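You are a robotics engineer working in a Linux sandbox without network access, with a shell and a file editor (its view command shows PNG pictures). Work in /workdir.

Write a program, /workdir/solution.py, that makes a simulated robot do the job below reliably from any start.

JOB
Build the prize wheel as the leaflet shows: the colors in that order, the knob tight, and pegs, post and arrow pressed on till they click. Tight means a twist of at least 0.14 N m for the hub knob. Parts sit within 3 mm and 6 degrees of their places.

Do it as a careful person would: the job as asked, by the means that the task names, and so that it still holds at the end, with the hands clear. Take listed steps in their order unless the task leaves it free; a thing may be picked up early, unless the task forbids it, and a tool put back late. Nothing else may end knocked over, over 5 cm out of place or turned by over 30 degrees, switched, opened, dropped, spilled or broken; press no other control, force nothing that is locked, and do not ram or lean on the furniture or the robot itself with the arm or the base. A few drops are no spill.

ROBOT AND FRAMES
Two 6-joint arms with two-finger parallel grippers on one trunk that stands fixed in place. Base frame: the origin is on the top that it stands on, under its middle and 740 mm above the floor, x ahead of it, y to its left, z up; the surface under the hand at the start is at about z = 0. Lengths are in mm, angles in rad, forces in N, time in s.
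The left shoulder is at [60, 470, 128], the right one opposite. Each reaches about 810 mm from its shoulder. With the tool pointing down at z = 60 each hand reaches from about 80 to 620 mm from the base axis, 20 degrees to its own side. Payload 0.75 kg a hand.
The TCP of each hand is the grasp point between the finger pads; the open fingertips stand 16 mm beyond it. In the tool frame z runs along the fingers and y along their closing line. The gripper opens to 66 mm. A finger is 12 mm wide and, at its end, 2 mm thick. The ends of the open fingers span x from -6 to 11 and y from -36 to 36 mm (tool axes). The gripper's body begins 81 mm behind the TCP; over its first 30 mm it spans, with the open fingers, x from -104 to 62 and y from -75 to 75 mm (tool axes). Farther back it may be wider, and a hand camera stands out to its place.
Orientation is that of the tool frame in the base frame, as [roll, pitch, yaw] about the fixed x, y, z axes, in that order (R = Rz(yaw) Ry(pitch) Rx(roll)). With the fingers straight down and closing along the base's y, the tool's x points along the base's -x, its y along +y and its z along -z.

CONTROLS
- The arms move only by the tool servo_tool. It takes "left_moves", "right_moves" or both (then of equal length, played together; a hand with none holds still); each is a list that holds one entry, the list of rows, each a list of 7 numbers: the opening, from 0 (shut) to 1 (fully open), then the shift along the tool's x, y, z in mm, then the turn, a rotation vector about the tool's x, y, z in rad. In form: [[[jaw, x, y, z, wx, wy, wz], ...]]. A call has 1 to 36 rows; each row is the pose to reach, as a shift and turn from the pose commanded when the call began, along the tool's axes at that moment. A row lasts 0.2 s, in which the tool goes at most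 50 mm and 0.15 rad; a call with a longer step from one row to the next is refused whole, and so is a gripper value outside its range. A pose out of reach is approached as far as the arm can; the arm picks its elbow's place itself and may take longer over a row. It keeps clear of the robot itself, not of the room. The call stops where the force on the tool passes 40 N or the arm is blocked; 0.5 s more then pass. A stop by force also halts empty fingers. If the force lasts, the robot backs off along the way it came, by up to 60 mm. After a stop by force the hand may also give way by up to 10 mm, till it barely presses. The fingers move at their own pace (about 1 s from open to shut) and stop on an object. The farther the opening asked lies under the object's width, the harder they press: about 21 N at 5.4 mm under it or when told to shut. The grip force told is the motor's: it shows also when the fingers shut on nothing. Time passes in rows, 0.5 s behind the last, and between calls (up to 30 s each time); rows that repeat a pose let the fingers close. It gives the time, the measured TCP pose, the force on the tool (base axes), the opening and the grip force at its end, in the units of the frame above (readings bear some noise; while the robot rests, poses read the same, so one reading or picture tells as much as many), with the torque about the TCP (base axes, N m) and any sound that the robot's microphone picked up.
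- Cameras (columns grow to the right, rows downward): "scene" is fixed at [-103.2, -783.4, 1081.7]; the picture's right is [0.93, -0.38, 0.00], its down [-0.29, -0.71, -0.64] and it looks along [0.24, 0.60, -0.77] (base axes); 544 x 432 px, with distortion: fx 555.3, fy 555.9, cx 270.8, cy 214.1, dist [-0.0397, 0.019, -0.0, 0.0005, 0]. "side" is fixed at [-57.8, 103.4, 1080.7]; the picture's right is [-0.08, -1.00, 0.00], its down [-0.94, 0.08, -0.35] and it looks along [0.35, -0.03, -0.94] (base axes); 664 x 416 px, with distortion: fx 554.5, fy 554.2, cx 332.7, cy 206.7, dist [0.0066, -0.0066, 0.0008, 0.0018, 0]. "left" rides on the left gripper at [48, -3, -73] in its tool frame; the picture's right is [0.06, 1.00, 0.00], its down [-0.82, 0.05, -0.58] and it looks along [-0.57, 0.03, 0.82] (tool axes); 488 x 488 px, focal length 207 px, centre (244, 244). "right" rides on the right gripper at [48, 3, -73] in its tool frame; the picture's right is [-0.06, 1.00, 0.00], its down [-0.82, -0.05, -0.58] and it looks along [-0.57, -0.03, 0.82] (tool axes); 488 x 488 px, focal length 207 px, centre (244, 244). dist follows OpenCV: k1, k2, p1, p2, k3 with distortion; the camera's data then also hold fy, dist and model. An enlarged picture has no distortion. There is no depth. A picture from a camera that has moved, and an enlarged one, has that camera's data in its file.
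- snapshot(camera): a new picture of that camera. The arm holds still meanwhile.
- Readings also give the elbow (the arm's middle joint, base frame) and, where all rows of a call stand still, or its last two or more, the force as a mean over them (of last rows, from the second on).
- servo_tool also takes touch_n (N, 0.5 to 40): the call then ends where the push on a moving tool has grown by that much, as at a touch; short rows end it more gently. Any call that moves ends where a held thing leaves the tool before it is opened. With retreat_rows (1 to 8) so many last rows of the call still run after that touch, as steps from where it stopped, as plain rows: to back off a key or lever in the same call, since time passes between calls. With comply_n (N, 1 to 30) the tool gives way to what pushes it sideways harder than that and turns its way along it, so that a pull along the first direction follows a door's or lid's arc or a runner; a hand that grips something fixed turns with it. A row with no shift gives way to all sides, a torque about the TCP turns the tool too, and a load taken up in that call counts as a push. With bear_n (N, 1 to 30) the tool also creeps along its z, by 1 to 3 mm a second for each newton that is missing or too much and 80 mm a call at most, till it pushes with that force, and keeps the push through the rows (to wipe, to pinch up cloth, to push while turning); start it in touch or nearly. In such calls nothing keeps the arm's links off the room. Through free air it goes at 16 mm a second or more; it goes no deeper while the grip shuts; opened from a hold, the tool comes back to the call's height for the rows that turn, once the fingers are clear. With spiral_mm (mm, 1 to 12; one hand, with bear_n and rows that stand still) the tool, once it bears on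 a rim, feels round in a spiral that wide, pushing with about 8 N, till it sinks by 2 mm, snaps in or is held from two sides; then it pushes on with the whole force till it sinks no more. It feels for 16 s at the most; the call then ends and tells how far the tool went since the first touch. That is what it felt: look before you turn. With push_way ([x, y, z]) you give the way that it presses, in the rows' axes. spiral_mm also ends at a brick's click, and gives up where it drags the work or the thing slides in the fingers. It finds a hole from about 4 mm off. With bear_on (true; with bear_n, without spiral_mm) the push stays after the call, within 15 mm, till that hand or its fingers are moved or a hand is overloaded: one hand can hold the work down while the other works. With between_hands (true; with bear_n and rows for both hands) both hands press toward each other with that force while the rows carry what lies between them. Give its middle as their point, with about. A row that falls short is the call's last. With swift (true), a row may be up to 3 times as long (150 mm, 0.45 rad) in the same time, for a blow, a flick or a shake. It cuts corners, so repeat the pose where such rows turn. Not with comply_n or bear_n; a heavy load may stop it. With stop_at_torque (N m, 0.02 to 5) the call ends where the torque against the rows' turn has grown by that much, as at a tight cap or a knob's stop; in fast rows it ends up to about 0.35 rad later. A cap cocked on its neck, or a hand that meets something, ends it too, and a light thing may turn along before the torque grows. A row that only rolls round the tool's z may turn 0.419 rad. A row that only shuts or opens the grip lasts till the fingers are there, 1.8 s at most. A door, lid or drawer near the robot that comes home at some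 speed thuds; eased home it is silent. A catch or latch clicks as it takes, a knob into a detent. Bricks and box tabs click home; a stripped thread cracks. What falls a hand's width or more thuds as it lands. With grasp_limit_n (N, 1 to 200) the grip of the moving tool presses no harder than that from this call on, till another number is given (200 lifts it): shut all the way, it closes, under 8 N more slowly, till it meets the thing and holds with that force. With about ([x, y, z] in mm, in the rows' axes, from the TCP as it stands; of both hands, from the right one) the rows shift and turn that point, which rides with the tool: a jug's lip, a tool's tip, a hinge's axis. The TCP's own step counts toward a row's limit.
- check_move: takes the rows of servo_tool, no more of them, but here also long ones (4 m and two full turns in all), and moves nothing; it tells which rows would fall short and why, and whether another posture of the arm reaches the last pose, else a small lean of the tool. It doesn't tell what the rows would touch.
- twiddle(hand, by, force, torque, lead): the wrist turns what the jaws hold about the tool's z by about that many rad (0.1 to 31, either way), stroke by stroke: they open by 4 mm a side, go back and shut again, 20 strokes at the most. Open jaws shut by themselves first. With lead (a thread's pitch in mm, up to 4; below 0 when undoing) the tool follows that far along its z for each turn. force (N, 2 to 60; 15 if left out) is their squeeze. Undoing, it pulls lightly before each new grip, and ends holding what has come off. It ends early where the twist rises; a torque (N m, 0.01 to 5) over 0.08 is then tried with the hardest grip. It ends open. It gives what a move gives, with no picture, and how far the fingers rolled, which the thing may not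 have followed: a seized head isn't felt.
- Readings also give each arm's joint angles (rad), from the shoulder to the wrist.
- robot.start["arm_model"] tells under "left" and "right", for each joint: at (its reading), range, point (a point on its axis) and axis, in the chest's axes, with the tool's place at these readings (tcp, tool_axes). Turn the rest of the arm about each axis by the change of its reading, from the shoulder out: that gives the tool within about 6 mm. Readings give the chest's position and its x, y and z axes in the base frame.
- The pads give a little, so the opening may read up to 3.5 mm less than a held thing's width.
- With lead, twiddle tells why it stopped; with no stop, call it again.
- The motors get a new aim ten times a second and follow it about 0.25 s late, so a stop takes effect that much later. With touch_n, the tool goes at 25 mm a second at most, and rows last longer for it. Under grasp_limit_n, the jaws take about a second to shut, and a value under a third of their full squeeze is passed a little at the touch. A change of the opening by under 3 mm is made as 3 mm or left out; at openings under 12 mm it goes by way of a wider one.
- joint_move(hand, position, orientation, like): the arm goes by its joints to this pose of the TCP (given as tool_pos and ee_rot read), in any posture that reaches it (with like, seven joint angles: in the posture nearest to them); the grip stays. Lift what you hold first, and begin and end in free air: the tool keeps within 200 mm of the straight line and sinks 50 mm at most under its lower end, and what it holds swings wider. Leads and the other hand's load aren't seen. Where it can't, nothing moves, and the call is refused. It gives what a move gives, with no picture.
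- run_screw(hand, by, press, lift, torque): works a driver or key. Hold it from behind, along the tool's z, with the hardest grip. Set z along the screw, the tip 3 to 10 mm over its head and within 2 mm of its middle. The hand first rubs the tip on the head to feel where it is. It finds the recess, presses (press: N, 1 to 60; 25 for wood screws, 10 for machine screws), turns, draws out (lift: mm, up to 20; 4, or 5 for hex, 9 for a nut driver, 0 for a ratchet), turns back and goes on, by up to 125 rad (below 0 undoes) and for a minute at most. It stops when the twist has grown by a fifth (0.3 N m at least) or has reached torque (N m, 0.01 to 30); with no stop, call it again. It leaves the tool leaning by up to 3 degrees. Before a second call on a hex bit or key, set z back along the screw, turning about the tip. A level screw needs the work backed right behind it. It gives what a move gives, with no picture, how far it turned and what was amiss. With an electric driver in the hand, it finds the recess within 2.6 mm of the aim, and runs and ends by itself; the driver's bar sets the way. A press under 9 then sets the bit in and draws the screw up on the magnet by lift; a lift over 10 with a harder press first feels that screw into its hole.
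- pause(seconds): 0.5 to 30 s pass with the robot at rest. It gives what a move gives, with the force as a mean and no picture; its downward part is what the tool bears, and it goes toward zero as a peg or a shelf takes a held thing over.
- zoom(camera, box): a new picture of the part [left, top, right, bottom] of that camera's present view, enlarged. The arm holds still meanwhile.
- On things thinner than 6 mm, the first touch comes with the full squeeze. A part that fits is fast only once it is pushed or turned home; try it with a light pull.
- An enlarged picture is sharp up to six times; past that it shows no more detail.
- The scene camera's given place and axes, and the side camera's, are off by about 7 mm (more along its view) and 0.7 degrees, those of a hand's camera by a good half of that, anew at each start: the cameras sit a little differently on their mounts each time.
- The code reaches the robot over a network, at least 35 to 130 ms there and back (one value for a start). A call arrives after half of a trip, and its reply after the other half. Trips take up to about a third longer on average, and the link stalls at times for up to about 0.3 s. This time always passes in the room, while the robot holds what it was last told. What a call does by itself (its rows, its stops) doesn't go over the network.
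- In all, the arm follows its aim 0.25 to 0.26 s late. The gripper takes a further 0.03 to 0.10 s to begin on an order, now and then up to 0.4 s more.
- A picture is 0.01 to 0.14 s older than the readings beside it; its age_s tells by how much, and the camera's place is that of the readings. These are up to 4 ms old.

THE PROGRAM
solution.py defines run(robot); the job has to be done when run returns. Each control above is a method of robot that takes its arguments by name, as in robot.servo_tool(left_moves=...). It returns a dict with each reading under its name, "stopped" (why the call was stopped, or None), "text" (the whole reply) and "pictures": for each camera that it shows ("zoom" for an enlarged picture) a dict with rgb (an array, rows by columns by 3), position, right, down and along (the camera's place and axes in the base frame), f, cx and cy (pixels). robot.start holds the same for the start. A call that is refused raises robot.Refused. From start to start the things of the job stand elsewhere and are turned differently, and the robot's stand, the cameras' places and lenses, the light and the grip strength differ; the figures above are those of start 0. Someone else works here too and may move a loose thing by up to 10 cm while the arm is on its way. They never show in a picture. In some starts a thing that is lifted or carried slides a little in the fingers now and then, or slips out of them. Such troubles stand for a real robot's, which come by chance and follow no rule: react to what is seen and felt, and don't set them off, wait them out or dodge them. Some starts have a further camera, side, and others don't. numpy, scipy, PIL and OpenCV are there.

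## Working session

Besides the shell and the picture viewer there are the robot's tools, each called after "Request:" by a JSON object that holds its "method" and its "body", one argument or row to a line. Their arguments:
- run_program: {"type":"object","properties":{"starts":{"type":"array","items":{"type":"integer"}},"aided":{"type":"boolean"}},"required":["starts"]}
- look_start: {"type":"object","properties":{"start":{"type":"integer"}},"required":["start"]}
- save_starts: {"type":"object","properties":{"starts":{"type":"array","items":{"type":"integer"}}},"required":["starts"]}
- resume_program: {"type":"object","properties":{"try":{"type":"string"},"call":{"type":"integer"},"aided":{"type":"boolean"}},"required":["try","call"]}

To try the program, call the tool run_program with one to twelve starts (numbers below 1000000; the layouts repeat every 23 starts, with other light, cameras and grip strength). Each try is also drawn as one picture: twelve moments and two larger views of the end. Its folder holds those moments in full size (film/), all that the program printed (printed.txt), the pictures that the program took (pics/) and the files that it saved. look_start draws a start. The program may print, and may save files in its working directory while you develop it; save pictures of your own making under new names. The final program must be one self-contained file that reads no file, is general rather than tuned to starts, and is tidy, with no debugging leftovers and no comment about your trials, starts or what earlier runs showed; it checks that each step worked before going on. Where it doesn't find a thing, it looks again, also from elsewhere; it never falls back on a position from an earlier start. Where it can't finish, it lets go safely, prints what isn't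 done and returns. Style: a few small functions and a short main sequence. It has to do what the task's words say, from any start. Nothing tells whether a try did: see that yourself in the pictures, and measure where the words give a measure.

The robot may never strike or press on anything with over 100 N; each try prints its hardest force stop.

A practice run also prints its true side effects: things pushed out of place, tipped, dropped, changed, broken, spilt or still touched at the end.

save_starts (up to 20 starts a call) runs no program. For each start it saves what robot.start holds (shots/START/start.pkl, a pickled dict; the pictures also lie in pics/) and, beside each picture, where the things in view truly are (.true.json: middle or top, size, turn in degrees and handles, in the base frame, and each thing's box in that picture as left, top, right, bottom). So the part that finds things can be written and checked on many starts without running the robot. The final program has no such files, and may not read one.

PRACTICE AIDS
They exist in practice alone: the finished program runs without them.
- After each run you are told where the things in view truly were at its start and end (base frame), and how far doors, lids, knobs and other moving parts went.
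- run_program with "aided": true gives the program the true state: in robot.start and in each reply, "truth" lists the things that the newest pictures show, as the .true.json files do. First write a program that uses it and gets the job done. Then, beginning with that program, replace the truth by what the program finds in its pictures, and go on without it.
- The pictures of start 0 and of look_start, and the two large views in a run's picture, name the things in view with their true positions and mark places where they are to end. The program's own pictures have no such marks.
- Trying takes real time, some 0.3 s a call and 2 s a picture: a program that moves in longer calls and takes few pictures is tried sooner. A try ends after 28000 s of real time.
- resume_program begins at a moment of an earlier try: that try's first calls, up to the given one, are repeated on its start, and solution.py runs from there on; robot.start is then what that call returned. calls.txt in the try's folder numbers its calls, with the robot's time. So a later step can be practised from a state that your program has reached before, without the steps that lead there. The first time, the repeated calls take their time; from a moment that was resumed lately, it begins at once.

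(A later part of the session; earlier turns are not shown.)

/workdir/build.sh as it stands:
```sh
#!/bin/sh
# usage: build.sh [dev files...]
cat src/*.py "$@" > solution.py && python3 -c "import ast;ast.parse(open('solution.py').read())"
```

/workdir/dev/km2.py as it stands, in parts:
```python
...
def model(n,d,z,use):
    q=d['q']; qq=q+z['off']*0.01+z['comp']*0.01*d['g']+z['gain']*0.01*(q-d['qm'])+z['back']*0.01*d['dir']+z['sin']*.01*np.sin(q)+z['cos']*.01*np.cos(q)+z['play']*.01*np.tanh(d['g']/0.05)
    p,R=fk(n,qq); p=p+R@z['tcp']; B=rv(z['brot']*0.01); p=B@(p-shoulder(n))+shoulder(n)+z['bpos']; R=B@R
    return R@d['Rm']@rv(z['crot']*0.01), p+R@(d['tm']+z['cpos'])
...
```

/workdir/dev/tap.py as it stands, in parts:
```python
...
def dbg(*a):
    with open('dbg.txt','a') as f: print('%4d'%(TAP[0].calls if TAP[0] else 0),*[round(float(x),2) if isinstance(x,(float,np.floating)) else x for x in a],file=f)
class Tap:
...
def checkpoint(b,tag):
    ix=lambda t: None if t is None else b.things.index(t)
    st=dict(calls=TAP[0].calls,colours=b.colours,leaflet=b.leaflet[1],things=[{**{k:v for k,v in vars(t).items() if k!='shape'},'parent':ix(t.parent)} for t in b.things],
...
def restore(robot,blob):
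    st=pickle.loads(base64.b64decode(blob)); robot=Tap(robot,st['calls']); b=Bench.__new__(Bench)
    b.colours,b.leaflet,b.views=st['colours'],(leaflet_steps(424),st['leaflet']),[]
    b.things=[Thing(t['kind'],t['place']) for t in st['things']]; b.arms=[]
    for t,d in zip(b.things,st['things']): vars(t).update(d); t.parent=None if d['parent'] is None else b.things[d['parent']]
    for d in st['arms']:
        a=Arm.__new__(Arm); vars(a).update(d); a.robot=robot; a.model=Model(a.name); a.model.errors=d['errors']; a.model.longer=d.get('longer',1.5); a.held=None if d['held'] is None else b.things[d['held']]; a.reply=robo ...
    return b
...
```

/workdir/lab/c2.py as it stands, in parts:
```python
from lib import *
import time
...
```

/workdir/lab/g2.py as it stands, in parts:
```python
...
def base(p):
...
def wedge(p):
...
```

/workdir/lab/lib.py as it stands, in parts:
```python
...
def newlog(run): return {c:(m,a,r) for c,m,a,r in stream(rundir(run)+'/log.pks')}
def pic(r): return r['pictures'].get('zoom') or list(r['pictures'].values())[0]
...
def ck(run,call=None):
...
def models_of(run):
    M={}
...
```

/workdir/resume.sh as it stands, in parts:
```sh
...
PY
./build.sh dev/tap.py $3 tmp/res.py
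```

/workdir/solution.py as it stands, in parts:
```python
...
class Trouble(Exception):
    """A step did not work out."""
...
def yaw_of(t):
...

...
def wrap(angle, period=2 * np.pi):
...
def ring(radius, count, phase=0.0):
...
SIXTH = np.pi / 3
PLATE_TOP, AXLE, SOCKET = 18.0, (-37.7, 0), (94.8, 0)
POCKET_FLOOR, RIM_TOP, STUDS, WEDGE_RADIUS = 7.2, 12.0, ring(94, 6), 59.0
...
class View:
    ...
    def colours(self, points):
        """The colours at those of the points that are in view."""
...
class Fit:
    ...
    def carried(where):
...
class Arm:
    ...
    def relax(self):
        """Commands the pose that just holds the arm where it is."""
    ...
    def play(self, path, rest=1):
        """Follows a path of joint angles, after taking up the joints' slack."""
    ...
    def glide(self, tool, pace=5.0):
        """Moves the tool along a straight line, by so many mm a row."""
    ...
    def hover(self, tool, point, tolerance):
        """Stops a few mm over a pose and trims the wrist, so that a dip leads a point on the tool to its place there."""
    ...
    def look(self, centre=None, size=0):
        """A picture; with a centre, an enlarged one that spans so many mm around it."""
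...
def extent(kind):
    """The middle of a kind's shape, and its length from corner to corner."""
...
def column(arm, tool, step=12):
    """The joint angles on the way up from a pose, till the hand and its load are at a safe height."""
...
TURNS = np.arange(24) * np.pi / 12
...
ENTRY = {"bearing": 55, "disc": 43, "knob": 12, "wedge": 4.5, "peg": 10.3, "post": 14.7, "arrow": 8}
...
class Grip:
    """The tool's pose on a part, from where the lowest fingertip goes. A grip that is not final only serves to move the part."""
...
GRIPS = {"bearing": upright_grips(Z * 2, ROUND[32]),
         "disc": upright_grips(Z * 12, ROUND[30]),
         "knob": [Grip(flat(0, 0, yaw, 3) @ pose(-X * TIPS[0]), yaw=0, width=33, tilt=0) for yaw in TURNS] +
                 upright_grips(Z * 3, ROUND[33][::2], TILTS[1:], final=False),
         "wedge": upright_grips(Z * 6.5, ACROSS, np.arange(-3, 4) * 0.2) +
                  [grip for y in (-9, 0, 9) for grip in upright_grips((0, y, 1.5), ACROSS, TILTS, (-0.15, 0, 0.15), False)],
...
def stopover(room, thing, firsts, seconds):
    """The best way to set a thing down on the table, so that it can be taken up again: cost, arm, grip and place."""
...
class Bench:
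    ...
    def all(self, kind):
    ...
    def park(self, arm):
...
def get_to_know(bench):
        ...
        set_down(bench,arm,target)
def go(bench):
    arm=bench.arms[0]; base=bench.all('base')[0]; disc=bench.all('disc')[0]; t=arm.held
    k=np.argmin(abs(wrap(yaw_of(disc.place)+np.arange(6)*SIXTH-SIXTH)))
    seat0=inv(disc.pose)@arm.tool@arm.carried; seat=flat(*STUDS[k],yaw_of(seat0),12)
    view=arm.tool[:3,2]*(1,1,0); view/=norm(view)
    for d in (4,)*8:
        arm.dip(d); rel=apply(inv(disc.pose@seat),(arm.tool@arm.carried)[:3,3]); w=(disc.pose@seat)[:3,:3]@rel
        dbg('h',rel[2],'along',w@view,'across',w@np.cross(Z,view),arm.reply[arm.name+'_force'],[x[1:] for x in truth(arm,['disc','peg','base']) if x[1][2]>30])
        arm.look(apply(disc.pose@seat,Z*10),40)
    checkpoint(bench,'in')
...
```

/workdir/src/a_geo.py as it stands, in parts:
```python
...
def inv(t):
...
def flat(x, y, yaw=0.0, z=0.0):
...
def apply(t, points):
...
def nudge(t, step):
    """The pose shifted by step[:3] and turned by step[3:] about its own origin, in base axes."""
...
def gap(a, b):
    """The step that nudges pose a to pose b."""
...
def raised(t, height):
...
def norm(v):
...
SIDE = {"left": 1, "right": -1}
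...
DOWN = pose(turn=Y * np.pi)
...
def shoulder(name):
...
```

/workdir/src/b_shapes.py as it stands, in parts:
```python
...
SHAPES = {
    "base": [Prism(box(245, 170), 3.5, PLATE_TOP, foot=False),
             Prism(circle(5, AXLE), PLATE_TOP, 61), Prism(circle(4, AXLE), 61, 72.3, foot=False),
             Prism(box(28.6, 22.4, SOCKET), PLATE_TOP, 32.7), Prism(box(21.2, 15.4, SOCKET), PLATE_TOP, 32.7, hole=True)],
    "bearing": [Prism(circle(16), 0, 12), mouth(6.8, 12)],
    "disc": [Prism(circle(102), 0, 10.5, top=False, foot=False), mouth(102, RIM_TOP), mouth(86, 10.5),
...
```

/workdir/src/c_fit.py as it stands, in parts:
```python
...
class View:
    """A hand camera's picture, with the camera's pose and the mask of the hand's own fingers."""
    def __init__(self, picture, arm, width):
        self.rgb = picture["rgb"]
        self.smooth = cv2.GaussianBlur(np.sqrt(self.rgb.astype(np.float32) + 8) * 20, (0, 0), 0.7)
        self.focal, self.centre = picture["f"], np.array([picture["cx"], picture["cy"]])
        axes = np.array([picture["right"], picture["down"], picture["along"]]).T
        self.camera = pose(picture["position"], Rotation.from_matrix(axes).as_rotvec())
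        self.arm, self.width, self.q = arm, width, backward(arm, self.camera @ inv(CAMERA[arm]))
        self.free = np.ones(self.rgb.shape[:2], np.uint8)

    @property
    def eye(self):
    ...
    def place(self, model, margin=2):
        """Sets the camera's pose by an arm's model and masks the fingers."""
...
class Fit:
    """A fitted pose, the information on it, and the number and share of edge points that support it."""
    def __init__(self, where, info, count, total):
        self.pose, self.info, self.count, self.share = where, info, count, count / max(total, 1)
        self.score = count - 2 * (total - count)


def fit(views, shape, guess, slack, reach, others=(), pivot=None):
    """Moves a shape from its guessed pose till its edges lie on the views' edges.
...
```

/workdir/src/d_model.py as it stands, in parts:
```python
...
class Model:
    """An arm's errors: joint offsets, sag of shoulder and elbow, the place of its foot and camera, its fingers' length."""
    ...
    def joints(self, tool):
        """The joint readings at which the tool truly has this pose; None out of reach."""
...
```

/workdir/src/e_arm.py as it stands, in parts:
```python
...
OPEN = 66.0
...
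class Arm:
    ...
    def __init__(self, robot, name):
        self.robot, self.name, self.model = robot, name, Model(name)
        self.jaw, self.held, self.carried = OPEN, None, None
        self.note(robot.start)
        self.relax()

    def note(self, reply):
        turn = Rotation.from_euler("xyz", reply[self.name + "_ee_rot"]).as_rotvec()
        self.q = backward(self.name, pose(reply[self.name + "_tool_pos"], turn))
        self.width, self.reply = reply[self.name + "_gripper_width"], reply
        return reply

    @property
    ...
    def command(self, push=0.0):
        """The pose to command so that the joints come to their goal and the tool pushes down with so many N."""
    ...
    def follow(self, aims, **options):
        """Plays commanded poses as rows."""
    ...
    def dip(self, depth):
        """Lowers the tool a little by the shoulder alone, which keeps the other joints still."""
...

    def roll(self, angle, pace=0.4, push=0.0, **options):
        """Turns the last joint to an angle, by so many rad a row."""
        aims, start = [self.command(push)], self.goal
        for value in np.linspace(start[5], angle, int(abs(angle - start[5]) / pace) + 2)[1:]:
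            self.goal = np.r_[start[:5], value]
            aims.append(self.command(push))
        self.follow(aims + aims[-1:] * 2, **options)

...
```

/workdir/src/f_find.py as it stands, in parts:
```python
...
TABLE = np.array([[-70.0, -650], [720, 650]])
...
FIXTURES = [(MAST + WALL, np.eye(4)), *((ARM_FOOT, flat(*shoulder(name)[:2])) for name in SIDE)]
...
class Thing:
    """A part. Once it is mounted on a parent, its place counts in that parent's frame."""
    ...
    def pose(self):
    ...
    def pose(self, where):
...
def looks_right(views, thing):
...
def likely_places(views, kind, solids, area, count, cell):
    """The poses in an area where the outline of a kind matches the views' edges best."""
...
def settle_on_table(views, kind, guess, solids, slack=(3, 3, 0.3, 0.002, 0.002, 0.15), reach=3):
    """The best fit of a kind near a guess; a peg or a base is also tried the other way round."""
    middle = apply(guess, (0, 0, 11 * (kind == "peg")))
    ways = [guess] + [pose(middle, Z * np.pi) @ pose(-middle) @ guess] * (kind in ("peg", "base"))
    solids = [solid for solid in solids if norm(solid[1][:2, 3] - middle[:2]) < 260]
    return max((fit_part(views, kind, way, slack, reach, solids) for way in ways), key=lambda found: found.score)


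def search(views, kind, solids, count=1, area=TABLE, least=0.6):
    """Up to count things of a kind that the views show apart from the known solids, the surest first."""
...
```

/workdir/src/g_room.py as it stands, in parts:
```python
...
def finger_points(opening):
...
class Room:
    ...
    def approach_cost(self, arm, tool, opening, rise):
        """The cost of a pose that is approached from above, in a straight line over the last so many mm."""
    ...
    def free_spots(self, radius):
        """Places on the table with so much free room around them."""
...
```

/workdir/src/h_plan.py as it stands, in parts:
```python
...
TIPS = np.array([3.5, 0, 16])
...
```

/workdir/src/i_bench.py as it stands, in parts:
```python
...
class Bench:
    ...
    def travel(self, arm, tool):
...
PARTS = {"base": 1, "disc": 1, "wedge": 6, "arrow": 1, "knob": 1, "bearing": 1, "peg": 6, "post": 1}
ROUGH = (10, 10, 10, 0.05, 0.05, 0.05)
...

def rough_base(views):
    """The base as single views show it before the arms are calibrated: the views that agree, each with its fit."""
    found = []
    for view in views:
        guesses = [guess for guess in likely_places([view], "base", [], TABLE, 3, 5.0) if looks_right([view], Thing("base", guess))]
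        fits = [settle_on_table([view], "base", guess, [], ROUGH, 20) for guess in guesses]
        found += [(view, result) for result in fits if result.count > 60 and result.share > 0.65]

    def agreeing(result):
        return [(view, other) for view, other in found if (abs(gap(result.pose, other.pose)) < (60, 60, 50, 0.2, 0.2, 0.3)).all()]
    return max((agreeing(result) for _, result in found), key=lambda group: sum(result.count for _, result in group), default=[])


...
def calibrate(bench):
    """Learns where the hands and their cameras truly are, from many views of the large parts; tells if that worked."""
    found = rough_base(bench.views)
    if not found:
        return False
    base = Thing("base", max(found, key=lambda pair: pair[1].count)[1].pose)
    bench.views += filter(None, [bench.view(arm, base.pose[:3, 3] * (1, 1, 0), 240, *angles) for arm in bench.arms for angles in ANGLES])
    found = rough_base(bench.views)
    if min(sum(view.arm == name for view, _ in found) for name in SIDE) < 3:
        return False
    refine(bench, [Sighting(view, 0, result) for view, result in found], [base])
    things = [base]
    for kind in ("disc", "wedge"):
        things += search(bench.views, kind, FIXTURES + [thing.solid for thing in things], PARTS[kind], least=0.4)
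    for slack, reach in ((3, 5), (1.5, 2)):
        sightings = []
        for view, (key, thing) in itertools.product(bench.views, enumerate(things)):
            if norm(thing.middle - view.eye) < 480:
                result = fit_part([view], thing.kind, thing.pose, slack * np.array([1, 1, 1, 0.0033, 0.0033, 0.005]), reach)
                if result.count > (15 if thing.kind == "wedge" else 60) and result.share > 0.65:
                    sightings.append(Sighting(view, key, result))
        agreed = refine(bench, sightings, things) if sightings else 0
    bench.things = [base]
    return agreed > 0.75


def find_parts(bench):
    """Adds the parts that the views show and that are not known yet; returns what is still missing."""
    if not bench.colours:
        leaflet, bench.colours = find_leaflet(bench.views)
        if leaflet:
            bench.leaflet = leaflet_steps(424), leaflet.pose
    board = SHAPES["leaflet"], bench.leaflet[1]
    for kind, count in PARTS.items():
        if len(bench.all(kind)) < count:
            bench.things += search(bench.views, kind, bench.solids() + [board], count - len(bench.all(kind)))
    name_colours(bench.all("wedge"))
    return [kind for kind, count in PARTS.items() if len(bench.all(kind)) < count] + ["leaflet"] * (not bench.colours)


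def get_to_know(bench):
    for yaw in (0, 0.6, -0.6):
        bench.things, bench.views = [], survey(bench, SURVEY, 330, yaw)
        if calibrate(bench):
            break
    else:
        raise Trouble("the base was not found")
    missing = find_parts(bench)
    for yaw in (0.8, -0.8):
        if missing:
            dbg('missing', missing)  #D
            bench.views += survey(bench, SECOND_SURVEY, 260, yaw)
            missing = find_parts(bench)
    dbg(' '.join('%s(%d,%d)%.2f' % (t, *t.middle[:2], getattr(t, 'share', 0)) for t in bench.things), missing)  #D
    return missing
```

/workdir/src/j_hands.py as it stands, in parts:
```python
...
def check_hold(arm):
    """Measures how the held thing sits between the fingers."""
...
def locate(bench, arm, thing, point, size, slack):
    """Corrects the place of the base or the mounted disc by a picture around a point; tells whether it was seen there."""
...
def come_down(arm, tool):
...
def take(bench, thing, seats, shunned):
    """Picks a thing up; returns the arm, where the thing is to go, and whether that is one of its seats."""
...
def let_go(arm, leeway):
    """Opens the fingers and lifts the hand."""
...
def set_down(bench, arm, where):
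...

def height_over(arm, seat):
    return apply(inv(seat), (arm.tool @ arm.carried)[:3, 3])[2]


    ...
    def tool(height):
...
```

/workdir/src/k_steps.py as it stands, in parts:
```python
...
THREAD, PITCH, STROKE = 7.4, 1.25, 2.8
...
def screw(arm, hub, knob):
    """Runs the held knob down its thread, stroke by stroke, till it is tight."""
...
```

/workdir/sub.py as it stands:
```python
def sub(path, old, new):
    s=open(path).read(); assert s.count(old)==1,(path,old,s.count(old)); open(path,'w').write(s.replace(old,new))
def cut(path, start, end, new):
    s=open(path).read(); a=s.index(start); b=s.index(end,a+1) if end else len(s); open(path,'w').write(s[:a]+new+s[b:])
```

```bash
cd /workdir/lab && cat c3.py; cat > c4.py <<'EOF'
from c2 import *
for run in sys.argv[1:]:
    log=newlog(run); end=ck(run)['calls']; M=models_of(run); base=ck(run)['things'][0]['place']
    for c,(m,a,r) in log.items():
        if m=='snapshot' and c<=end:
            n=a['camera']; v=View(pic(r),n,66); v.place(Model(n)); t=time.time()
            true=v.camera@inv(M[n].tool(v.q)@M[n].mount)@base
            gs=[g for g in likely_places([v],'base',[],TABLE,3,5.0) if looks_right([v],Thing('base',g))]; t1=time.time()-t; out=[]
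            for g in gs:
                f=settle_on_table([v],'base',g,[],ROUGH,20); s='%.2f'%f.share
                if f.count>40 and f.share>0.4:
                  for k in range(3):
                    f=fit([v],SHAPES['base'],f.pose,ROUGH,(20,12,6)[k]); s+='>%.2f'%f.share
                e=gap(true,f.pose); out.append('%s n%d e%.0f/%.0f'%(s,f.count,norm(e[:3]),norm(e[3:])*1000))
            print(c,n[0],'true',gap(base,true)[:3].round(0),(gap(base,true)[3:]*1000).round(0),out,'%.1f %.1f'%(t1,time.time()-t))
EOF
python3 c4.py 014_start5 | cut -c1-220
```

```text
from c2 import *
run=sys.argv[1]; b=FB(run); M=models_of(run); base=ck(run)['things'][0]['place']
V=[b.view(a) for a in b.arms for _ in range(7)]+[b.view(a) for a in b.arms for _ in range(6)]; V=[v for v in V if v]
t=time.time(); F=rough_base(V); print(time.time()-t); ims=[]
for v,f in F:
    s=Sighting(v,0,f); m=norm(s.miss(M[v.arm],base)); off=gap(f.pose,v.camera@inv(M[v.arm].tool(v.q)@M[v.arm].mount)@base)
    print(v.call,v.arm,f.count,'%.2f %.0f'%(f.share,m),off)
    if m>8: ims.append(draw(v,[(SHAPES['base'],f.pose)],1))
montage(ims[:6],'/workdir/tmp/a.png',3,488)
5 l true [ 16. -23.  24.] [-48. -34.  -5.] ['0.24 n29 e619/1578', '0.27 n38 e639/1544', '0.14 n24 e582/3049'] 0.6 0.7
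7 l true [ 17. -22.  18.] [-47. -39.  -4.] ['0.22 n32 e661/1561', '0.15 n24 e636/65'] 0.6 0.8
9 l true [  4. -27.  17.] [-65. -16. -13.] ['0.56 n27 e15/86'] 0.8 0.8
11 l true [ -2. -31.  18.] [-69.   5.  -7.] ['0.88>0.91>0.91>0.91 n51 e16/138', '0.57>0.58>0.57>0.58 n59 e59/1550'] 0.6 0.8
13 l true [ -5. -31.  15.] [-70.  11.  -8.] ['0.87>0.88>0.87>0.87 n106 e3/11', '0.50>0.49>0.46>0.47 n72 e44/3141', '0.56>0.53>0.53>0.53 n84 e75/3141'] 0.6 0.9
15 l true [-18. -27.   7.] [-59.  44.  -2.] ['0.86>0.92>0.92>0.92 n58 e14/9', '0.48 n32 e60/1546', '0.41 n40 e65/3120'] 0.6 0.7
17 l true [-14. -30.  19.] [-62.  33.  -7.] ['0.61>0.60>0.61>0.60 n76 e20/150', '0.69>0.78>0.79>0.79 n101 e8/54', '0.50>0.51>0.51>0.50 n54 e60/1597'] 0.5 0.8
20 r true [-35. -17.  -9.] [-19.  24.  84.] ['0.77>0.79>0.77>0.77 n54 e9/39', '0.66 n31 e70/1570'] 0.7 0.8
22 r true [-33. -36. -11.] [-37.  23.  82.] ['0.41 n24 e375/1642'] 0.7 0.8
24 r true [ -1. -34.  -5.] [-43.   5.  78.] ['1.00 n38 e11/43'] 0.6 0.7
26 r true [  0. -14.  -5.] [-30.   7.  82.] ['0.93>0.93>0.92>0.93 n148 e0/12', '0.52>0.52>0.51>0.52 n61 e44/3139', '0.38 n63 e100/3140'] 0.7 1.1
28 r true [ 14. -16.  -2.] [-41. -13.  81.] ['0.93>0.93>0.93>0.93 n125 e1/7', '0.43>0.41>0.39>0.39 n63 e41/3138', '0.40>0.39>0.42>0.41 n66 e68/14'] 0.7 1.0
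30 r true [15. 11.  3.] [-28. -30.  83.] ['0.65>0.81>0.81>0.81 n82 e1/16', '0.38 n51 e398/2965', '0.39 n54 e369/2968'] 0.5 0.8
32 r true [-7.  7. -8.] [-29.  -7.  83.] ['0.78>0.78>0.78>0.79 n68 e14/10'] 0.6 0.6
35 l true [  3. -24.  15.] [-70.   5.  26.] ['0.48>0.50>0.61>0.60 n117 e21/40', '0.95>0.89>0.89>0.89 n176 e1/2', '0.67>0.68>0.68>0.68 n129 e16/57'] 0.6 1.0
37 l true [-10. -20.  -1.] [-46.  39. -22.] ['0.76>0.78>0.77>0.79 n180 e3/33', '0.53>0.56>0.55>0.56 n83 e58/1554', '0.39 n86 e40/15'] 0.6 0.8
39 l true [  2. -20.  16.] [-58.   5.  11.] ['0.54>0.59>0.57>0.59 n120 e13/68', '0.53>0.52>0.55>0.55 n104 e1/3141', '0.43>0.43>0.44>0.44 n81 e49/1569'] 0.6 0.9
41 l true [-10. -22.   1.] [-56.  35. -21.] ['0.81>0.81>0.81>0.81 n147 e2/20', '0.41>0.40>0.40>0.42 n77 e34/3133', '0.40 n71 e43/3134'] 0.6 0.9
43 l true [ -1. -24.  16.] [-78.  14.  18.] ['0.48>0.97>0.97>0.97 n199 e3/7', '0.44>0.45>0.46>0.47 n94 e51/147'] 0.7 0.9
47 r true [ 12. -11.   3.] [-55.  11.  73.] ['0.83>0.81>0.82>0.82 n160 e1/3', '0.43>0.43>0.44>0.44 n83 e42/3139', '0.37 n68 e49/3113'] 0.6 0.9
49 r true [ 2. -8. -2.] [-38.   4.  86.] ['0.98>0.98>0.98>0.98 n163 e0/4', '0.41>0.41>0.41>0.42 n79 e40/72', '0.50>0.54>0.54>0.53 n78 e61/3142'] 0.6 1.0
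51 r true [ -0. -10.  -0.] [-66.  10.  68.] ['0.92>0.92>0.92>0.92 n191 e0/5', '0.35 n72 e39/3140', '0.39 n69 e242/1896'] 0.6 0.9
53 r true [ 1. -9. -4.] [ -3. -25.  91.] ['0.80>0.85>0.84>0.85 n161 e1/5', '0.49>0.50>0.49>0.49 n96 e40/3141', '0.45>0.55>0.57>0.56 n111 e19/76'] 0.7 1.1
55 r true [  7. -20.  -2.] [-30.  -3.  86.] ['0.94>0.94>0.94>0.94 n187 e0/5', '0.49>0.48>0.48>0.48 n89 e61/15'] 0.6 0.9
57 r true [ -4. -22.  -4.] [  2. -14.  86.] ['0.91>0.91>0.91>0.91 n165 e1/10', '0.51>0.50>0.52>0.52 n67 e38/3138'] 0.6 0.8
```

```bash
cd /workdir && python3 - <<'EOF'
from sub import *
cut('src/i_bench.py','def rough_base(views):','    def agreeing','''def rough_fit(view):
    """The base as one view shows it, fitted from many guesses since the camera's pose is only roughly known."""
    guesses = [guess for guess in likely_places([view], "base", [], TABLE, 3, 5.0) if looks_right([view], Thing("base", guess))]
    best = max((settle_on_table([view], "base", guess, [], ROUGH, 20) for guess in guesses), key=Fit.merit, default=None)
    for _ in range(3 if best and best.count > 40 else 0):
        shifts = [np.r_[(best.pose[:3, 3] - view.eye) * 0.06, 0, 0, 0], *np.eye(6)[3:] * 0.07]
        fits = [fit([view], SHAPES["base"], nudge(best.pose, shift * sign), ROUGH, 12) for shift in shifts for sign in (1, -1)]
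        best = max([best] + fits, key=Fit.merit)
    return best


def rough_base(views):
    """The views that agree on the base before the arms are calibrated, each with its fit."""
    for view in views:
        view.base = view.base or rough_fit(view)
    found = [(view, view.base) for view in views if view.base and view.base.count > 60 and view.base.share > 0.72]

''')
sub('src/c_fit.py','''        self.pose, self.info, self.count, self.share = where, info, count, count / max(total, 1)
        self.score = count - 2 * (total - count)
''','''        self.pose, self.info, self.count, self.total, self.share = where, info, count, total, count / max(total, 1)

    def merit(self):
        return self.count - 2 * (self.total - self.count)
''')
sub('src/f_find.py','key=lambda found: found.score)','key=Fit.merit)')
sub('src/c_fit.py','''        self.free = np.ones(self.rgb.shape[:2], np.uint8)
''','''        self.free, self.base = np.ones(self.rgb.shape[:2], np.uint8), None
''')
EOF
cd lab; cat > c4.py <<'EOF'
from c2 import *
for run in sys.argv[1:]:
    log=newlog(run); end=ck(run)['calls']; M=models_of(run); base=ck(run)['things'][0]['place']; out=[]; t=time.time()
    for c,(m,a,r) in log.items():
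        if m=='snapshot' and c<=end:
            n=a['camera']; v=View(pic(r),n,66); v.place(Model(n))
            true=v.camera@inv(M[n].tool(v.q)@M[n].mount)@base; f=rough_fit(v)
            if f: e=gap(true,f.pose); out.append('%d%s %.2f n%d e%.0f/%.0f'%(c,n[0],f.share,f.count,norm(e[:3]),norm(e[3:])*1000))
    print(' | '.join(out),time.time()-t)
EOF
python3 c4.py 014_start5 014_start0
```

```text
5l 0.24 n29 e619/1578 | 7l 0.22 n32 e661/1561 | 9l 0.56 n27 e15/86 | 11l 1.00 n54 e5/51 | 13l 1.00 n121 e1/9 | 15l 1.00 n57 e5/12 | 17l 0.94 n119 e8/16 | 20r 0.93 n63 e2/22 | 22r 0.41 n24 e375/1642 | 24r 1.00 n38 e11/43 | 26r 0.93 n150 e0/12 | 28r 0.93 n125 e1/6 | 30r 0.82 n83 e1/13 | 32r 0.85 n73 e15/28 | 35l 0.95 n187 e1/3 | 37l 0.96 n222 e3/6 | 39l 0.95 n164 e1/1 | 41l 0.98 n177 e2/7 | 43l 0.99 n204 e1/8 | 47r 0.88 n172 e1/9 | 49r 0.98 n164 e0/4 | 51r 0.92 n192 e0/5 | 53r 0.86 n163 e1/5 | 55r 0.94 n187 e0/5 | 57r 0.92 n166 e1/10 29.735784769058228
5l 1.00 n44 e3/23 | 7l 0.69 n84 e393/1351 | 9l 1.00 n74 e3/12 | 11l 0.86 n124 e0/5 | 13l 0.97 n148 e2/9 | 15l 0.95 n113 e0/12 | 17l 0.99 n73 e3/21 | 20r 0.87 n26 e53/48 | 24r 0.59 n35 e33/69 | 26r 0.99 n134 e1/5 | 28r 0.67 n112 e16/84 | 30r 0.99 n76 e9/21 | 32r 0.96 n106 e1/4 | 35l 0.60 n111 e0/3141 | 37l 0.96 n185 e1/6 | 39l 0.92 n135 e1/9 | 41l 0.92 n178 e1/7 | 43l 0.95 n178 e0/4 | 45l 0.97 n195 e0/4 | 49r 0.95 n162 e0/10 | 51r 0.55 n91 e68/1532 | 53r 0.99 n134 e0/6 | 55r 0.96 n210 e1/2 | 58l 0.59 n36 e496/2326 | 60l 0.45 n29 e590/2239 | 62l 0.55 n100 e388/2034 | 64l 0.53 n89 e385/1549 | 66l 1.00 n59 e3/3130 | 68l 1.00 n124 e2/9 | 70l 0.94 n64 e4/27 | 72l 0.89 n67 e48/11 | 74l 0.81 n101 e40/48 | 77r 0.41 n26 e610/1482 | 87r 0.97 n140 e1/8 | 91r 0.82 n108 e36/23 | 93r 0.84 n109 e44/3 48.15634512901306
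```

```bash
cd /workdir && for r in 015 016 017; do echo $r; cat runs/$r*/dbg.txt | cut -c1-170 | head -16; done
```

```text
015
  99 left [165 150] 0 0 0 39 [1.34 1.38 1.38] 19.8
 105 left [165 150] 0 0 0 0 [1.6  1.6  1.58] 19.7
 111 left [195 -15] 0 0 0 39 [1.9  1.88 1.86] 12.4
 118 left [195 -15] 0 2.5 0 39 [1.72 1.77 1.82] 14.4
 125 left [165 150] 0 0 0.5 20 [2.24 2.16 2.18] 19.1
 126 skip [165 150] 0 -0.5
 131 left [290.14  36.63] 18 0 0 20 [1.77 1.77 1.76] 12.2
 132 skip [  60 -135] 0 0
 132 skip [  60 -135] 0 0
 138 right [195  30] 0 0 0 39 [1.48 1.46 1.46] 13.3
 145 right [195  30] 0 2.5 0 39 [1.42 1.42 1.42] 15.3
 146 skip [  60 -135] 0 0.5
 146 skip [  60 -135] 0 -0.5
 152 right [290.14  36.63] 18 0 0 20 [1.61 1.64 1.64] 17.7
016
  57 skip [ 60 135] 0 0
  57 skip [ 60 135] 0 0
  57 skip [105 -45] 0 0
  57 skip [105 -45] 2.5 0
  57 skip [ 60 135] 0 0.5
  57 skip [ 60 135] 0 -0.5
  57 skip [279.   -84.27] 0 0
  57 skip [  60 -135] 0 0
  57 skip [  60 -135] 0 0
  57 skip [90 45] 0 0
  57 skip [90 45] 2.5 0
  57 skip [  60 -135] 0 0.5
  57 skip [  60 -135] 0 -0.5
  63 right [279.   -84.27] 18 0 0 20 [3.24 3.27 3.28] 17.9
017
 157 plan knob left 19 0.4 0.0
 159 examine knob 77 0.41 [-0.36  0.44  0.38 -0.    0.   -0.11]
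 161 found again knob [123.31 288.54   0.  ] [122.93 288.93  10.59] 1.0
 161 plan knob left 19 0.4 0.0
 163 examine knob 73 0.38 [ 0.3  -0.14  0.01  0.   -0.   -0.12]
 165 found again knob [122.93 288.93   0.  ] [123.03 288.77  10.59] 1.0
 165 plan knob left 19 0.4 0.0
 167 examine knob 79 0.42 [ 0.08  0.25  0.14  0.   -0.   -0.09]
 169 found again knob [123.03 288.77   0.  ] [123.08 289.38  10.59] 1.0
 169 plan knob left 19 0.4 0.0
 171 examine knob 77 0.4 [ 0.16 -0.31  0.11  0.    0.   -0.02]
 173 found again knob [123.08 289.38   0.  ] [123.07 288.9   10.59] 1.0
 173 plan knob left 19 0.4 0.0
 175 examine knob 80 0.41 [ 0.06 -0.07  0.11 -0.    0.   -0.05]
 177 found again knob [123.07 288.9    0.  ] [123.   289.02  10.59] 1.0
 177 plan knob left 19 0.4 0.0
```

```bash
cd /workdir && python3 - <<'EOF'
from sub import *
sub('src/i_bench.py','''        shifts = [np.r_[(best.pose[:3, 3] - view.eye) * 0.06, 0, 0, 0], *np.eye(6)[3:] * 0.07]
        fits = [fit([view], SHAPES["base"], nudge(best.pose, shift * sign), ROUGH, 12) for shift in shifts for sign in (1, -1)]
        best = max([best] + fits, key=Fit.merit)
''','''        shifts = [np.r_[(best.pose[:3, 3] - view.eye) * 0.06, 0, 0, 0], *np.eye(6)[3:] * 0.07]
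        guesses = [nudge(best.pose, shift * sign) for shift in shifts for sign in (1, -1)] + [best.pose @ flat(0, 0, np.pi)]
        best = max([best] + [fit([view], SHAPES["base"], guess, ROUGH, 12) for guess in guesses], key=Fit.merit)
''')
cut('src/i_bench.py','    things = [base]\n','        sightings = []','''    things = [base]
    for slack, reach, more in ((6, 9, ()), (3, 5, ("disc", "wedge")), (1.5, 2, ())):
        for kind in more:
            things += search(bench.views, kind, FIXTURES + [thing.solid for thing in things], PARTS[kind], least=0.5)
''')
sub('src/i_bench.py','''def find_parts(bench):''','''def touch_off(bench, arm):
    """Learns the length of a hand's fingers by a light touch on the table."""
    room = bench.room()
    spots, _ = room.free_spots(40)
    for spot in spots[np.argsort(norm(spots - (330, 130 * SIDE[arm.name])))]:
        tool = flat(*spot, np.arctan2(*(spot - shoulder(arm.name)[:2])[::-1]), 8) @ DOWN @ pose(-TIPS)
        if room.approach_cost(arm, tool, 20, 20) < 3:
            arm.jaw = 20
            bench.travel(arm, tool)
            come_down(arm, tool)
            for depth in (6, 5, 4):
                arm.dip(depth)
                if apply(arm.model.tool(arm.goal), TIPS)[2] < apply(arm.tool, TIPS)[2] - 4:
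                    break
            arm.model.longer += np.clip(apply(arm.tool, finger_points(arm.width))[:, 2].min(), -5, 6)
            dbg('touch', arm.name, spot, arm.model.longer, depth, arm.reply[arm.name + '_force'])  #D
            arm.dip(-10)
            return


def find_parts(bench):''')
sub('src/i_bench.py','''    dbg(' '.join('%s(%d,%d)''','''    for arm in bench.arms[::-1]:
        touch_off(bench, arm)
    dbg(' '.join('%s(%d,%d)''')
sub('src/e_arm.py','''        self.width, self.reply = reply[self.name + "_gripper_width"], reply
''','''        self.width, self.reply = reply[self.name + "_gripper_width"], reply
        self.clicked |= any(sound in str(reply.get("heard")) for sound in ("snap", "click"))
''')
sub('src/e_arm.py','''        self.jaw, self.held, self.carried = OPEN, None, None
''','''        self.jaw, self.held, self.carried, self.clicked = OPEN, None, None, False
''')
sub('src/e_arm.py','''    def roll(self''','''    def bear(self, push):
        """Pushes straight down with so many N, from the height that the tool has got to."""
        tool = self.model.tool(self.goal)
        self.goal = self.model.joints(raised(tool, self.tool[2, 3] - tool[2, 3]))
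        self.follow([self.command(push - 1.5)] + [self.command(push)] * 3)

    def roll(self''')
sub('dev/tap.py',"a.reply=robot.start; b.arms","a.reply=robot.start; a.clicked=False; b.arms")
EOF
cd lab; python3 c2.py 014_start5 | cut -c1-420
```

```text
    sigma [[0.448 0.559 0.648]
 [0.317 0.541 0.537]]
    refine l0:3 l0:7 r0:3 r0:2 r0:2 r0:2 r0:7 l0:5 l0:4 l0:3 l0:1 l0:1 r0:3 r0:2 r0:2 r0:1 r0:1 r0:4
    sigma [[0.415 0.542 0.641]
 [0.321 0.541 0.525]]
    refine l0:4 r0:2 r0:2 r0:2 r0:2 r0:3 l0:2 l0:3 l0:2 l0:2 l0:1 r0:3 r0:1 r0:2 r0:1 r0:1 r0:5
    sigma [[0.337 0.5   0.397]
 [0.219 0.511 0.385]]
    refine l1:3 l1:3 l1:3 l1:3 l0:3 l1:2 l5:1 l1:1 l1:3 r0:1 r2:1 r3:1 r6:2 r7:1 r0:2 r2:1 r3:1 r5:0 r6:1 r0:3 r1:6 r0:3 r5:1 r0:3 r2:1 r3:1 r4:1 r5:1 r6:0 r7:1 l0:4 l4:1 l5:2 l6:1 l0:4 l1:2 l6:1 l0:5 l1:9 l0:4 l0:2 l2:2 l5:2 r0:4 r1:5 r6:2 r0:2 r1:2 r5:2 r0:2 r2:1 r6:1 r0:4 r1:5 r0:2 r1:2 r2:1 r5:2 r6:1 r0:4 r2:0 r3:1 r5:2 r6:1 r7:1
    sigma [[0.32  0.496 0.378]
 [0.213 0.508 0.371]]
    refine l1:3 l1:3 l1:2 l1:2 l0:2 l1:2 l5:1 l1:1 l1:2 r0:1 r2:1 r3:1 r6:1 r7:1 r0:1 r2:1 r3:1 r5:0 r6:1 r0:3 r1:6 r0:2 r5:1 r0:2 r2:1 r3:1 r4:0 r5:1 r6:0 r7:1 l0:4 l4:1 l5:1 l6:1 l0:4 l1:3 l6:0 l0:4 l1:8 l0:4 l0:2 l2:2 l5:2 r0:3 r1:5 r6:2 r0:2 r1:2 r5:1 r0:2 r2:0 r6:1 r0:4 r1:5 r0:2 r1:1 r2:1 r5:1 r6:1 r0:3 r2:0 r3:1 r5:2 r6:1 r7:1
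True 55.0888774394989
[-0.   0.2  0.2  1.3  1.  -0.   0.2 -0.   0.   0.4 -0.5  0.2 -1.  -0.   0.3  0.1 -0.5  0.6  0.6 -0. ]
[ 0.2  0.3 -0.5  0.6 -0.7  2.5  0.4  0.6 -0.  -0.4  1.1 -0.3 -0.1  0.   1.5  1.   0.6  0.7  0.2  0.5]
[172.191 -64.659   3.416]
```

```bash
cd /workdir && python3 - <<'EOF'
from sub import *
cut('src/j_hands.py','def height_over(arm, seat):',None,'''def put_aside(bench, arm):
    """Sets the held thing down on a free spot."""
    grip = Grip(np.eye(4), 0, arm.width + 1, 0)
    grip.tool = inv(arm.carried)
    where = stopover(bench.room(), arm.held, {(arm, grip): 0}, {(arm, grip): 0})[3]
    if np.ndim(where) == 0:
        raise Trouble(f"there is no room for the {arm.held}")
    set_down(bench, arm, where)


def recover(bench):
    """Lifts the hands after a trouble, and puts aside what they still hold."""
    for arm in bench.arms:
        if arm.held and arm.width < min(grip.width for grip in GRIPS[arm.held.kind]) - 5:
            arm.held.pose, arm.held = flat(*(arm.tool @ arm.carried)[:2, 3]) @ arm.held.rest, None
        if not arm.held:
            arm.grip(max(arm.jaw, arm.width + 6))
        arm.play(column(arm, arm.model.tool(arm.goal), 8))
        if arm.held:
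            put_aside(bench, arm)
''')
open('src/k_steps.py','w').write('''

# ---------------------------------------------------------------- putting a part on its seat

SNAP_FITS = "peg", "post", "arrow"
# how far to shift a part sideways, in turn, when it does not go in
MISSES = [(0, 0), (0, 0), *ring(1.2, 4), (0, 0), *ring(2.0, 6, 0.5), *ring(3.2, 8)]


def height_over(arm, seat):
    return apply(inv(seat), (arm.tool @ arm.carried)[:3, 3])[2]


def press_home(arm, seat):
    """Pushes the held thing down from a hover, harder step by step; tells whether it clicked home."""
    entry, arm.clicked = ENTRY[arm.held.kind], False
    arm.dip(height_over(arm, seat) - entry + 4)
    for push in range(3, 31, 3):
        arm.bear(push)
        dbg('  push', push, apply(inv(seat), (arm.tool @ arm.carried)[:3, 3]), arm.reply[arm.name + '_force'])  #D
        if arm.clicked or (push >= 9 and height_over(arm, seat) > entry - 4):
            break
    arm.bear(0)
    return arm.clicked


def slide_home(arm, seat):
    """Lowers the held thing from a hover; tells whether it went down to where it rests."""
    kind = arm.held.kind
    entry, rest = ENTRY[kind], THREAD if kind == "knob" else 0
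    for depth in (5, 4, 3):
        arm.dip(depth)
        dbg('  dip', apply(inv(seat), (arm.tool @ arm.carried)[:3, 3]), arm.reply[arm.name + '_force'])  #D
        if height_over(arm, seat) < entry - 2.5:
            break
    else:
        return False
    if entry - rest > 10:
        arm.glide(raised(seat, -2) @ inv(arm.carried), 3)
    if height_over(arm, seat) > rest + 0.5:
        arm.dip(3)
    dbg('  down', apply(inv(seat), (arm.tool @ arm.carried)[:3, 3]), arm.reply[arm.name + '_force'])  #D
    return height_over(arm, seat) < rest + 2.5


def insert(bench, arm, parent, seat):
    """Brings the held thing over its seat and tries, looking anew each time, till it is home."""
    thing, entry = arm.held, ENTRY[arm.held.kind]

    def tool(height):
        return raised(parent.pose @ seat, height) @ inv(arm.carried)

    bench.travel(arm, tool(entry))
    locate(bench, arm, parent, parent.middle, 330, 3)
    come_down(arm, tool(entry + 12))
    for miss in MISSES:
        check_hold(arm)
        locate(bench, arm, parent, apply(parent.pose @ seat, Z * entry), 110, 1)
        arm.hover(pose((*miss, 0)) @ tool(entry), arm.carried[:3, 3], 0.45)
        if (press_home if thing.kind in SNAP_FITS else slide_home)(arm, parent.pose @ seat):
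            return
        dbg('RETRY', thing)  #D
        arm.glide(raised(arm.tool, entry + 12 - height_over(arm, parent.pose @ seat)), 3)
    raise Trouble(f"the {thing} does not go in")
''' + open('src/k_steps.py').read())
open('src/l_main.py','w').write('''

# ---------------------------------------------------------------- the job

ORDER = "bearing", "disc", "knob", "wedge", "peg", "post", "arrow"


def pocket(bench, wedge):
    """A wedge's place on the disc: its colour keeps the angle that the leaflet gives it."""
    mounted = next((other for other in bench.all("wedge") if other.parent), None)
    turn = yaw_of(mounted.place) - bench.colours[mounted.colour] if mounted else -SIXTH * round(yaw_of(bench.all("disc")[0].place) / SIXTH)
    angle = bench.colours[wedge.colour] + turn
    return flat(0, 0, angle - wrap(angle - SIXTH / 2, SIXTH)) @ pose((WEDGE_RADIUS, 0, POCKET_FLOOR))


def seats_of(bench, thing):
    """What a part goes on, and the poses there in which it may be let go."""
    base, disc = bench.all("base")[0], bench.all("disc")[0]
    if thing.kind == "wedge":
        return disc, [pocket(bench, thing) @ pose((26.3, 0, 0.3), Y * 0.1) @ pose(-X * 25.5)]
    if thing.kind == "peg":
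        free = [stud for stud in STUDS if all(norm(peg.place[:2, 3] - stud) > 5 for peg in bench.all("peg") if peg.parent)]
        return disc, [flat(*stud, yaw, RIM_TOP) for stud in free for yaw in TURNS[::1 + (len(free) > 2)]]
    spot, yaws, height = {"bearing": (AXLE, TURNS, PLATE_TOP), "disc": (AXLE, TURNS[::4], 30), "knob": (AXLE, TURNS, 61),
                          "post": (SOCKET, (0, np.pi), PLATE_TOP), "arrow": (SOCKET, (np.pi,), 72.5)}[thing.kind]
    return base, [flat(*spot, yaw, height) for yaw in yaws]


def try_to_mount(bench, thing, shunned):
    parent, seats = seats_of(bench, thing)
    arm, target, final = take(bench, thing, [parent.pose @ seat for seat in seats], shunned)
    if not final:
        return set_down(bench, arm, target)
    seat = inv(parent.pose) @ target
    insert(bench, arm, parent, seat)
    if thing.kind == "knob":
        thing.thread = THREAD
        screw(arm, parent.pose @ seat, thing)
        arm.relax()
    let_go(arm, 4 if thing.kind == "wedge" else 8)
    thing.parent, thing.place = parent, pocket(bench, thing) if thing.kind == "wedge" else seat
    arm.look(thing.middle, extent(thing.kind)[1] + 60)
    checkpoint(bench, str(thing))  #D


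def mount(bench, thing):
    """Puts a part in its place, trying anew after any trouble."""
    shunned = []
    for _ in range(8):
        try:
            try_to_mount(bench, thing, shunned)
        except Trouble as trouble:
            print("trying again:", trouble)
            dbg('TROUBLE', trouble)  #D
            checkpoint(bench, 'trouble')  #D
            recover(bench)
        if thing.parent:
            return
    raise Trouble(f"the {thing} could not be mounted")


def build(bench):
    for kind in ORDER:
        if len(bench.all(kind)) < PARTS[kind]:
            raise Trouble(f"a {kind} was not found")
        for thing in bench.all(kind):
            if not thing.parent:
                mount(bench, thing)


def run(robot):
    robot = Tap(robot)  #D
    bench = Bench(robot)
    try:
        get_to_know(bench)
        checkpoint(bench, 'known')  #D
        build(bench)
    except Trouble as trouble:
        print("not finished:", trouble)
    for arm in bench.arms:
        bench.park(arm)
''')
open('dev/go.py','w').write('''def go(bench):
    try: build(bench)
    except Trouble as trouble: print("not finished:", trouble)
    for arm in bench.arms: bench.park(arm)
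''')
EOF
sed -i '/^def fetch/,$d' dev/tap.py; ./build.sh dev/tap.py; python3 -c "import solution"; python3 -m pyflakes solution.py 2>/dev/null | head
```

```text
(no output)
```

Request:
{"method": "run_program", "body": {
  "starts": [0,5],
  "aided": true
}}

```text
start 0: the program crashed; ended at 427 s after 191 calls; force stops 0; side effects: pw knob is still touched; picture: runs/029_start0/film.png
truly, at the start (base frame, mm): wheel base middle [324.0, 51.0, 37.0], turned -95.0 degrees; thrust bearing middle [53.0, 115.0, 6.0], turned -16.0 degrees; prize wheel disc middle [381.0, 354.0, 15.0], turned -94.0 degrees; red wedge middle [137.0, -272.0, 7.0], turned 130.0 degrees; blue wedge middle [369.0, -173.0, 7.0], turned 117.0 degrees; yellow wedge middle [282.0, -290.0, 7.0], turned 101.0 degrees; purple wedge middle [434.0, -289.0, 7.0], turned -62.0 degrees; orange wedge middle [476.0, -113.0, 7.0], turned -95.0 degrees; green wedge middle [130.0, -76.0, 7.0], turned 77.0 degrees; wheel peg middle [195.0, 186.0, 7.0], turned 112.0 degrees; wheel peg middle [123.0, 103.0, 7.0], turned 83.0 degrees; wheel peg middle [486.0, -13.0, 7.0], turned 56.0 degrees; wheel peg middle [366.0, 213.0, 7.0], turned 80.0 degrees; wheel peg middle [520.0, 87.0, 7.0], turned -51.0 degrees; wheel peg middle [491.0, 35.0, 7.0], turned 142.0 degrees; hub knob middle [117.0, 287.0, 11.0], turned -166.0 degrees
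truly, at the end (base frame, mm): wheel base middle [324.0, 51.0, 37.0], turned -95.0 degrees; thrust bearing middle [328.0, 88.0, 24.0], turned -2.0 degrees; prize wheel disc middle [328.0, 88.0, 45.0], turned -155.0 degrees; red wedge middle [137.0, -272.0, 7.0], turned 130.0 degrees; blue wedge middle [369.0, -173.0, 7.0], turned 117.0 degrees; yellow wedge middle [282.0, -290.0, 7.0], turned 101.0 degrees; purple wedge middle [434.0, -289.0, 7.0], turned -62.0 degrees; orange wedge middle [476.0, -113.0, 7.0], turned -95.0 degrees; green wedge middle [130.0, -76.0, 7.0], turned 77.0 degrees; wheel peg middle [195.0, 186.0, 7.0], turned 112.0 degrees; wheel peg middle [123.0, 103.0, 7.0], turned 83.0 degrees; wheel peg middle [486.0, -13.0, 7.0], turned 56.0 degrees; wheel peg middle [366.0, 213.0, 7.0], turned 80.0 degrees; wheel peg middle [520.0, 87.0, 7.0], turned -51.0 degrees; wheel peg middle [491.0, 35.0, 7.0], turned 142.0 degrees; hub knob middle [328.0, 89.0, 88.0], turned -143.0 degrees
Traceback (most recent call last):
  File "solution.py", line 1555, in run
    build(bench)
    ~~~~~^^^^^^^
  File "solution.py", line 1546, in build
    mount(bench, thing)
    ~~~~~^^^^^^^^^^^^^^
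  File "solution.py", line 1529, in mount
    try_to_mount(bench, thing, shunned)
    ~~~~~~~~~~~~^^^^^^^^^^^^^^^^^^^^^^^
  File "solution.py", line 1513, in try_to_mount
    insert(bench, arm, parent, seat)
    ~~~~~~^^^^^^^^^^^^^^^^^^^^^^^^^^
  File "solution.py", line 1474, in insert
    if (press_home if thing.kind in SNAP_FITS else slide_home)(arm, parent.pose @ seat):
       ~~~~~~~~~~~~~~~~~~~~~~~~~~~~~~~~~~~~~~~~~~~~~~~~~~~~~~~^^^^^^^^^^^^^^^^^^^^^^^^^
  File "solution.py", line 1444, in slide_home
    entry, rest = ENTRY[kind], THREAD if kind == "knob" else 0
                               ^^^^^^
NameError: name 'THREAD' is not defined

start 5: the program crashed; ended at 408 s after 169 calls; force stops 1, the hardest at 40 N; side effects: pw knob is still touched; picture: runs/029_start5/film.png
truly, at the start (base frame, mm): wheel base middle [318.0, -68.0, 37.0], turned -88.0 degrees; thrust bearing middle [173.0, -69.0, 6.0], turned 4.0 degrees; prize wheel disc middle [384.0, 229.0, 15.0], turned -102.0 degrees; red wedge middle [252.0, -436.0, 7.0], turned 72.0 degrees; blue wedge middle [86.0, -266.0, 7.0], turned -101.0 degrees; yellow wedge middle [167.0, -203.0, 7.0], turned -93.0 degrees; purple wedge middle [352.0, -380.0, 7.0], turned -71.0 degrees; orange wedge middle [260.0, -264.0, 7.0], turned -120.0 degrees; green wedge middle [349.0, -256.0, 7.0], turned -89.0 degrees; wheel peg middle [174.0, -116.0, 7.0], turned 76.0 degrees; wheel peg middle [159.0, -24.0, 7.0], turned -104.0 degrees; wheel peg middle [201.0, 166.0, 7.0], turned 72.0 degrees; wheel peg middle [488.0, -125.0, 7.0], turned -147.0 degrees; wheel peg middle [154.0, 49.0, 7.0], turned 179.0 degrees; wheel peg middle [486.0, -332.0, 7.0], turned 93.0 degrees; hub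 knob middle [83.0, 338.0, 11.0], turned 153.0 degrees
truly, at the end (base frame, mm): wheel base middle [318.0, -68.0, 37.0], turned -88.0 degrees; thrust bearing middle [316.0, -30.0, 24.0], turned -19.0 degrees; prize wheel disc middle [316.0, -31.0, 45.0], turned -148.0 degrees; red wedge middle [252.0, -436.0, 7.0], turned 72.0 degrees; blue wedge middle [86.0, -266.0, 7.0], turned -101.0 degrees; yellow wedge middle [167.0, -203.0, 7.0], turned -93.0 degrees; purple wedge middle [352.0, -380.0, 7.0], turned -71.0 degrees; orange wedge middle [260.0, -264.0, 7.0], turned -120.0 degrees; green wedge middle [349.0, -256.0, 7.0], turned -89.0 degrees; wheel peg middle [174.0, -116.0, 7.0], turned 76.0 degrees; wheel peg middle [159.0, -24.0, 7.0], turned -104.0 degrees; wheel peg middle [201.0, 166.0, 7.0], turned 72.0 degrees; wheel peg middle [488.0, -125.0, 7.0], turned -147.0 degrees; wheel peg middle [154.0, 49.0, 7.0], turned 179.0 degrees; wheel peg middle [486.0, -332.0, 7.0], turned 93.0 degrees; hub knob middle [317.0, -32.0, 89.0], turned 111.0 degrees
trying again: the left arm stopped in row 27 (left hand): the force on the tool passed its limit at 40 N (the readings are from after the stop); the commanded pose is now the measured one
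Traceback (most recent call last):
  File "solution.py", line 1555, in run
    build(bench)
    ~~~~~^^^^^^^
  File "solution.py", line 1546, in build
    mount(bench, thing)
    ~~~~~^^^^^^^^^^^^^^
  File "solution.py", line 1529, in mount
    try_to_mount(bench, thing, shunned)
    ~~~~~~~~~~~~^^^^^^^^^^^^^^^^^^^^^^^
  File "solution.py", line 1513, in try_to_mount
    insert(bench, arm, parent, seat)
    ~~~~~~^^^^^^^^^^^^^^^^^^^^^^^^^^
  File "solution.py", line 1474, in insert
    if (press_home if thing.kind in SNAP_FITS else slide_home)(arm, parent.pose @ seat):
       ~~~~~~~~~~~~~~~~~~~~~~~~~~~~~~~~~~~~~~~~~~~~~~~~~~~~~~~^^^^^^^^^^^^^^^^^^^^^^^^^
  File "solution.py", line 1444, in slide_home
    entry, rest = ENTRY[kind], THREAD if kind == "knob" else 0
                               ^^^^^^
NameError: name 'THREAD' is not defined
```

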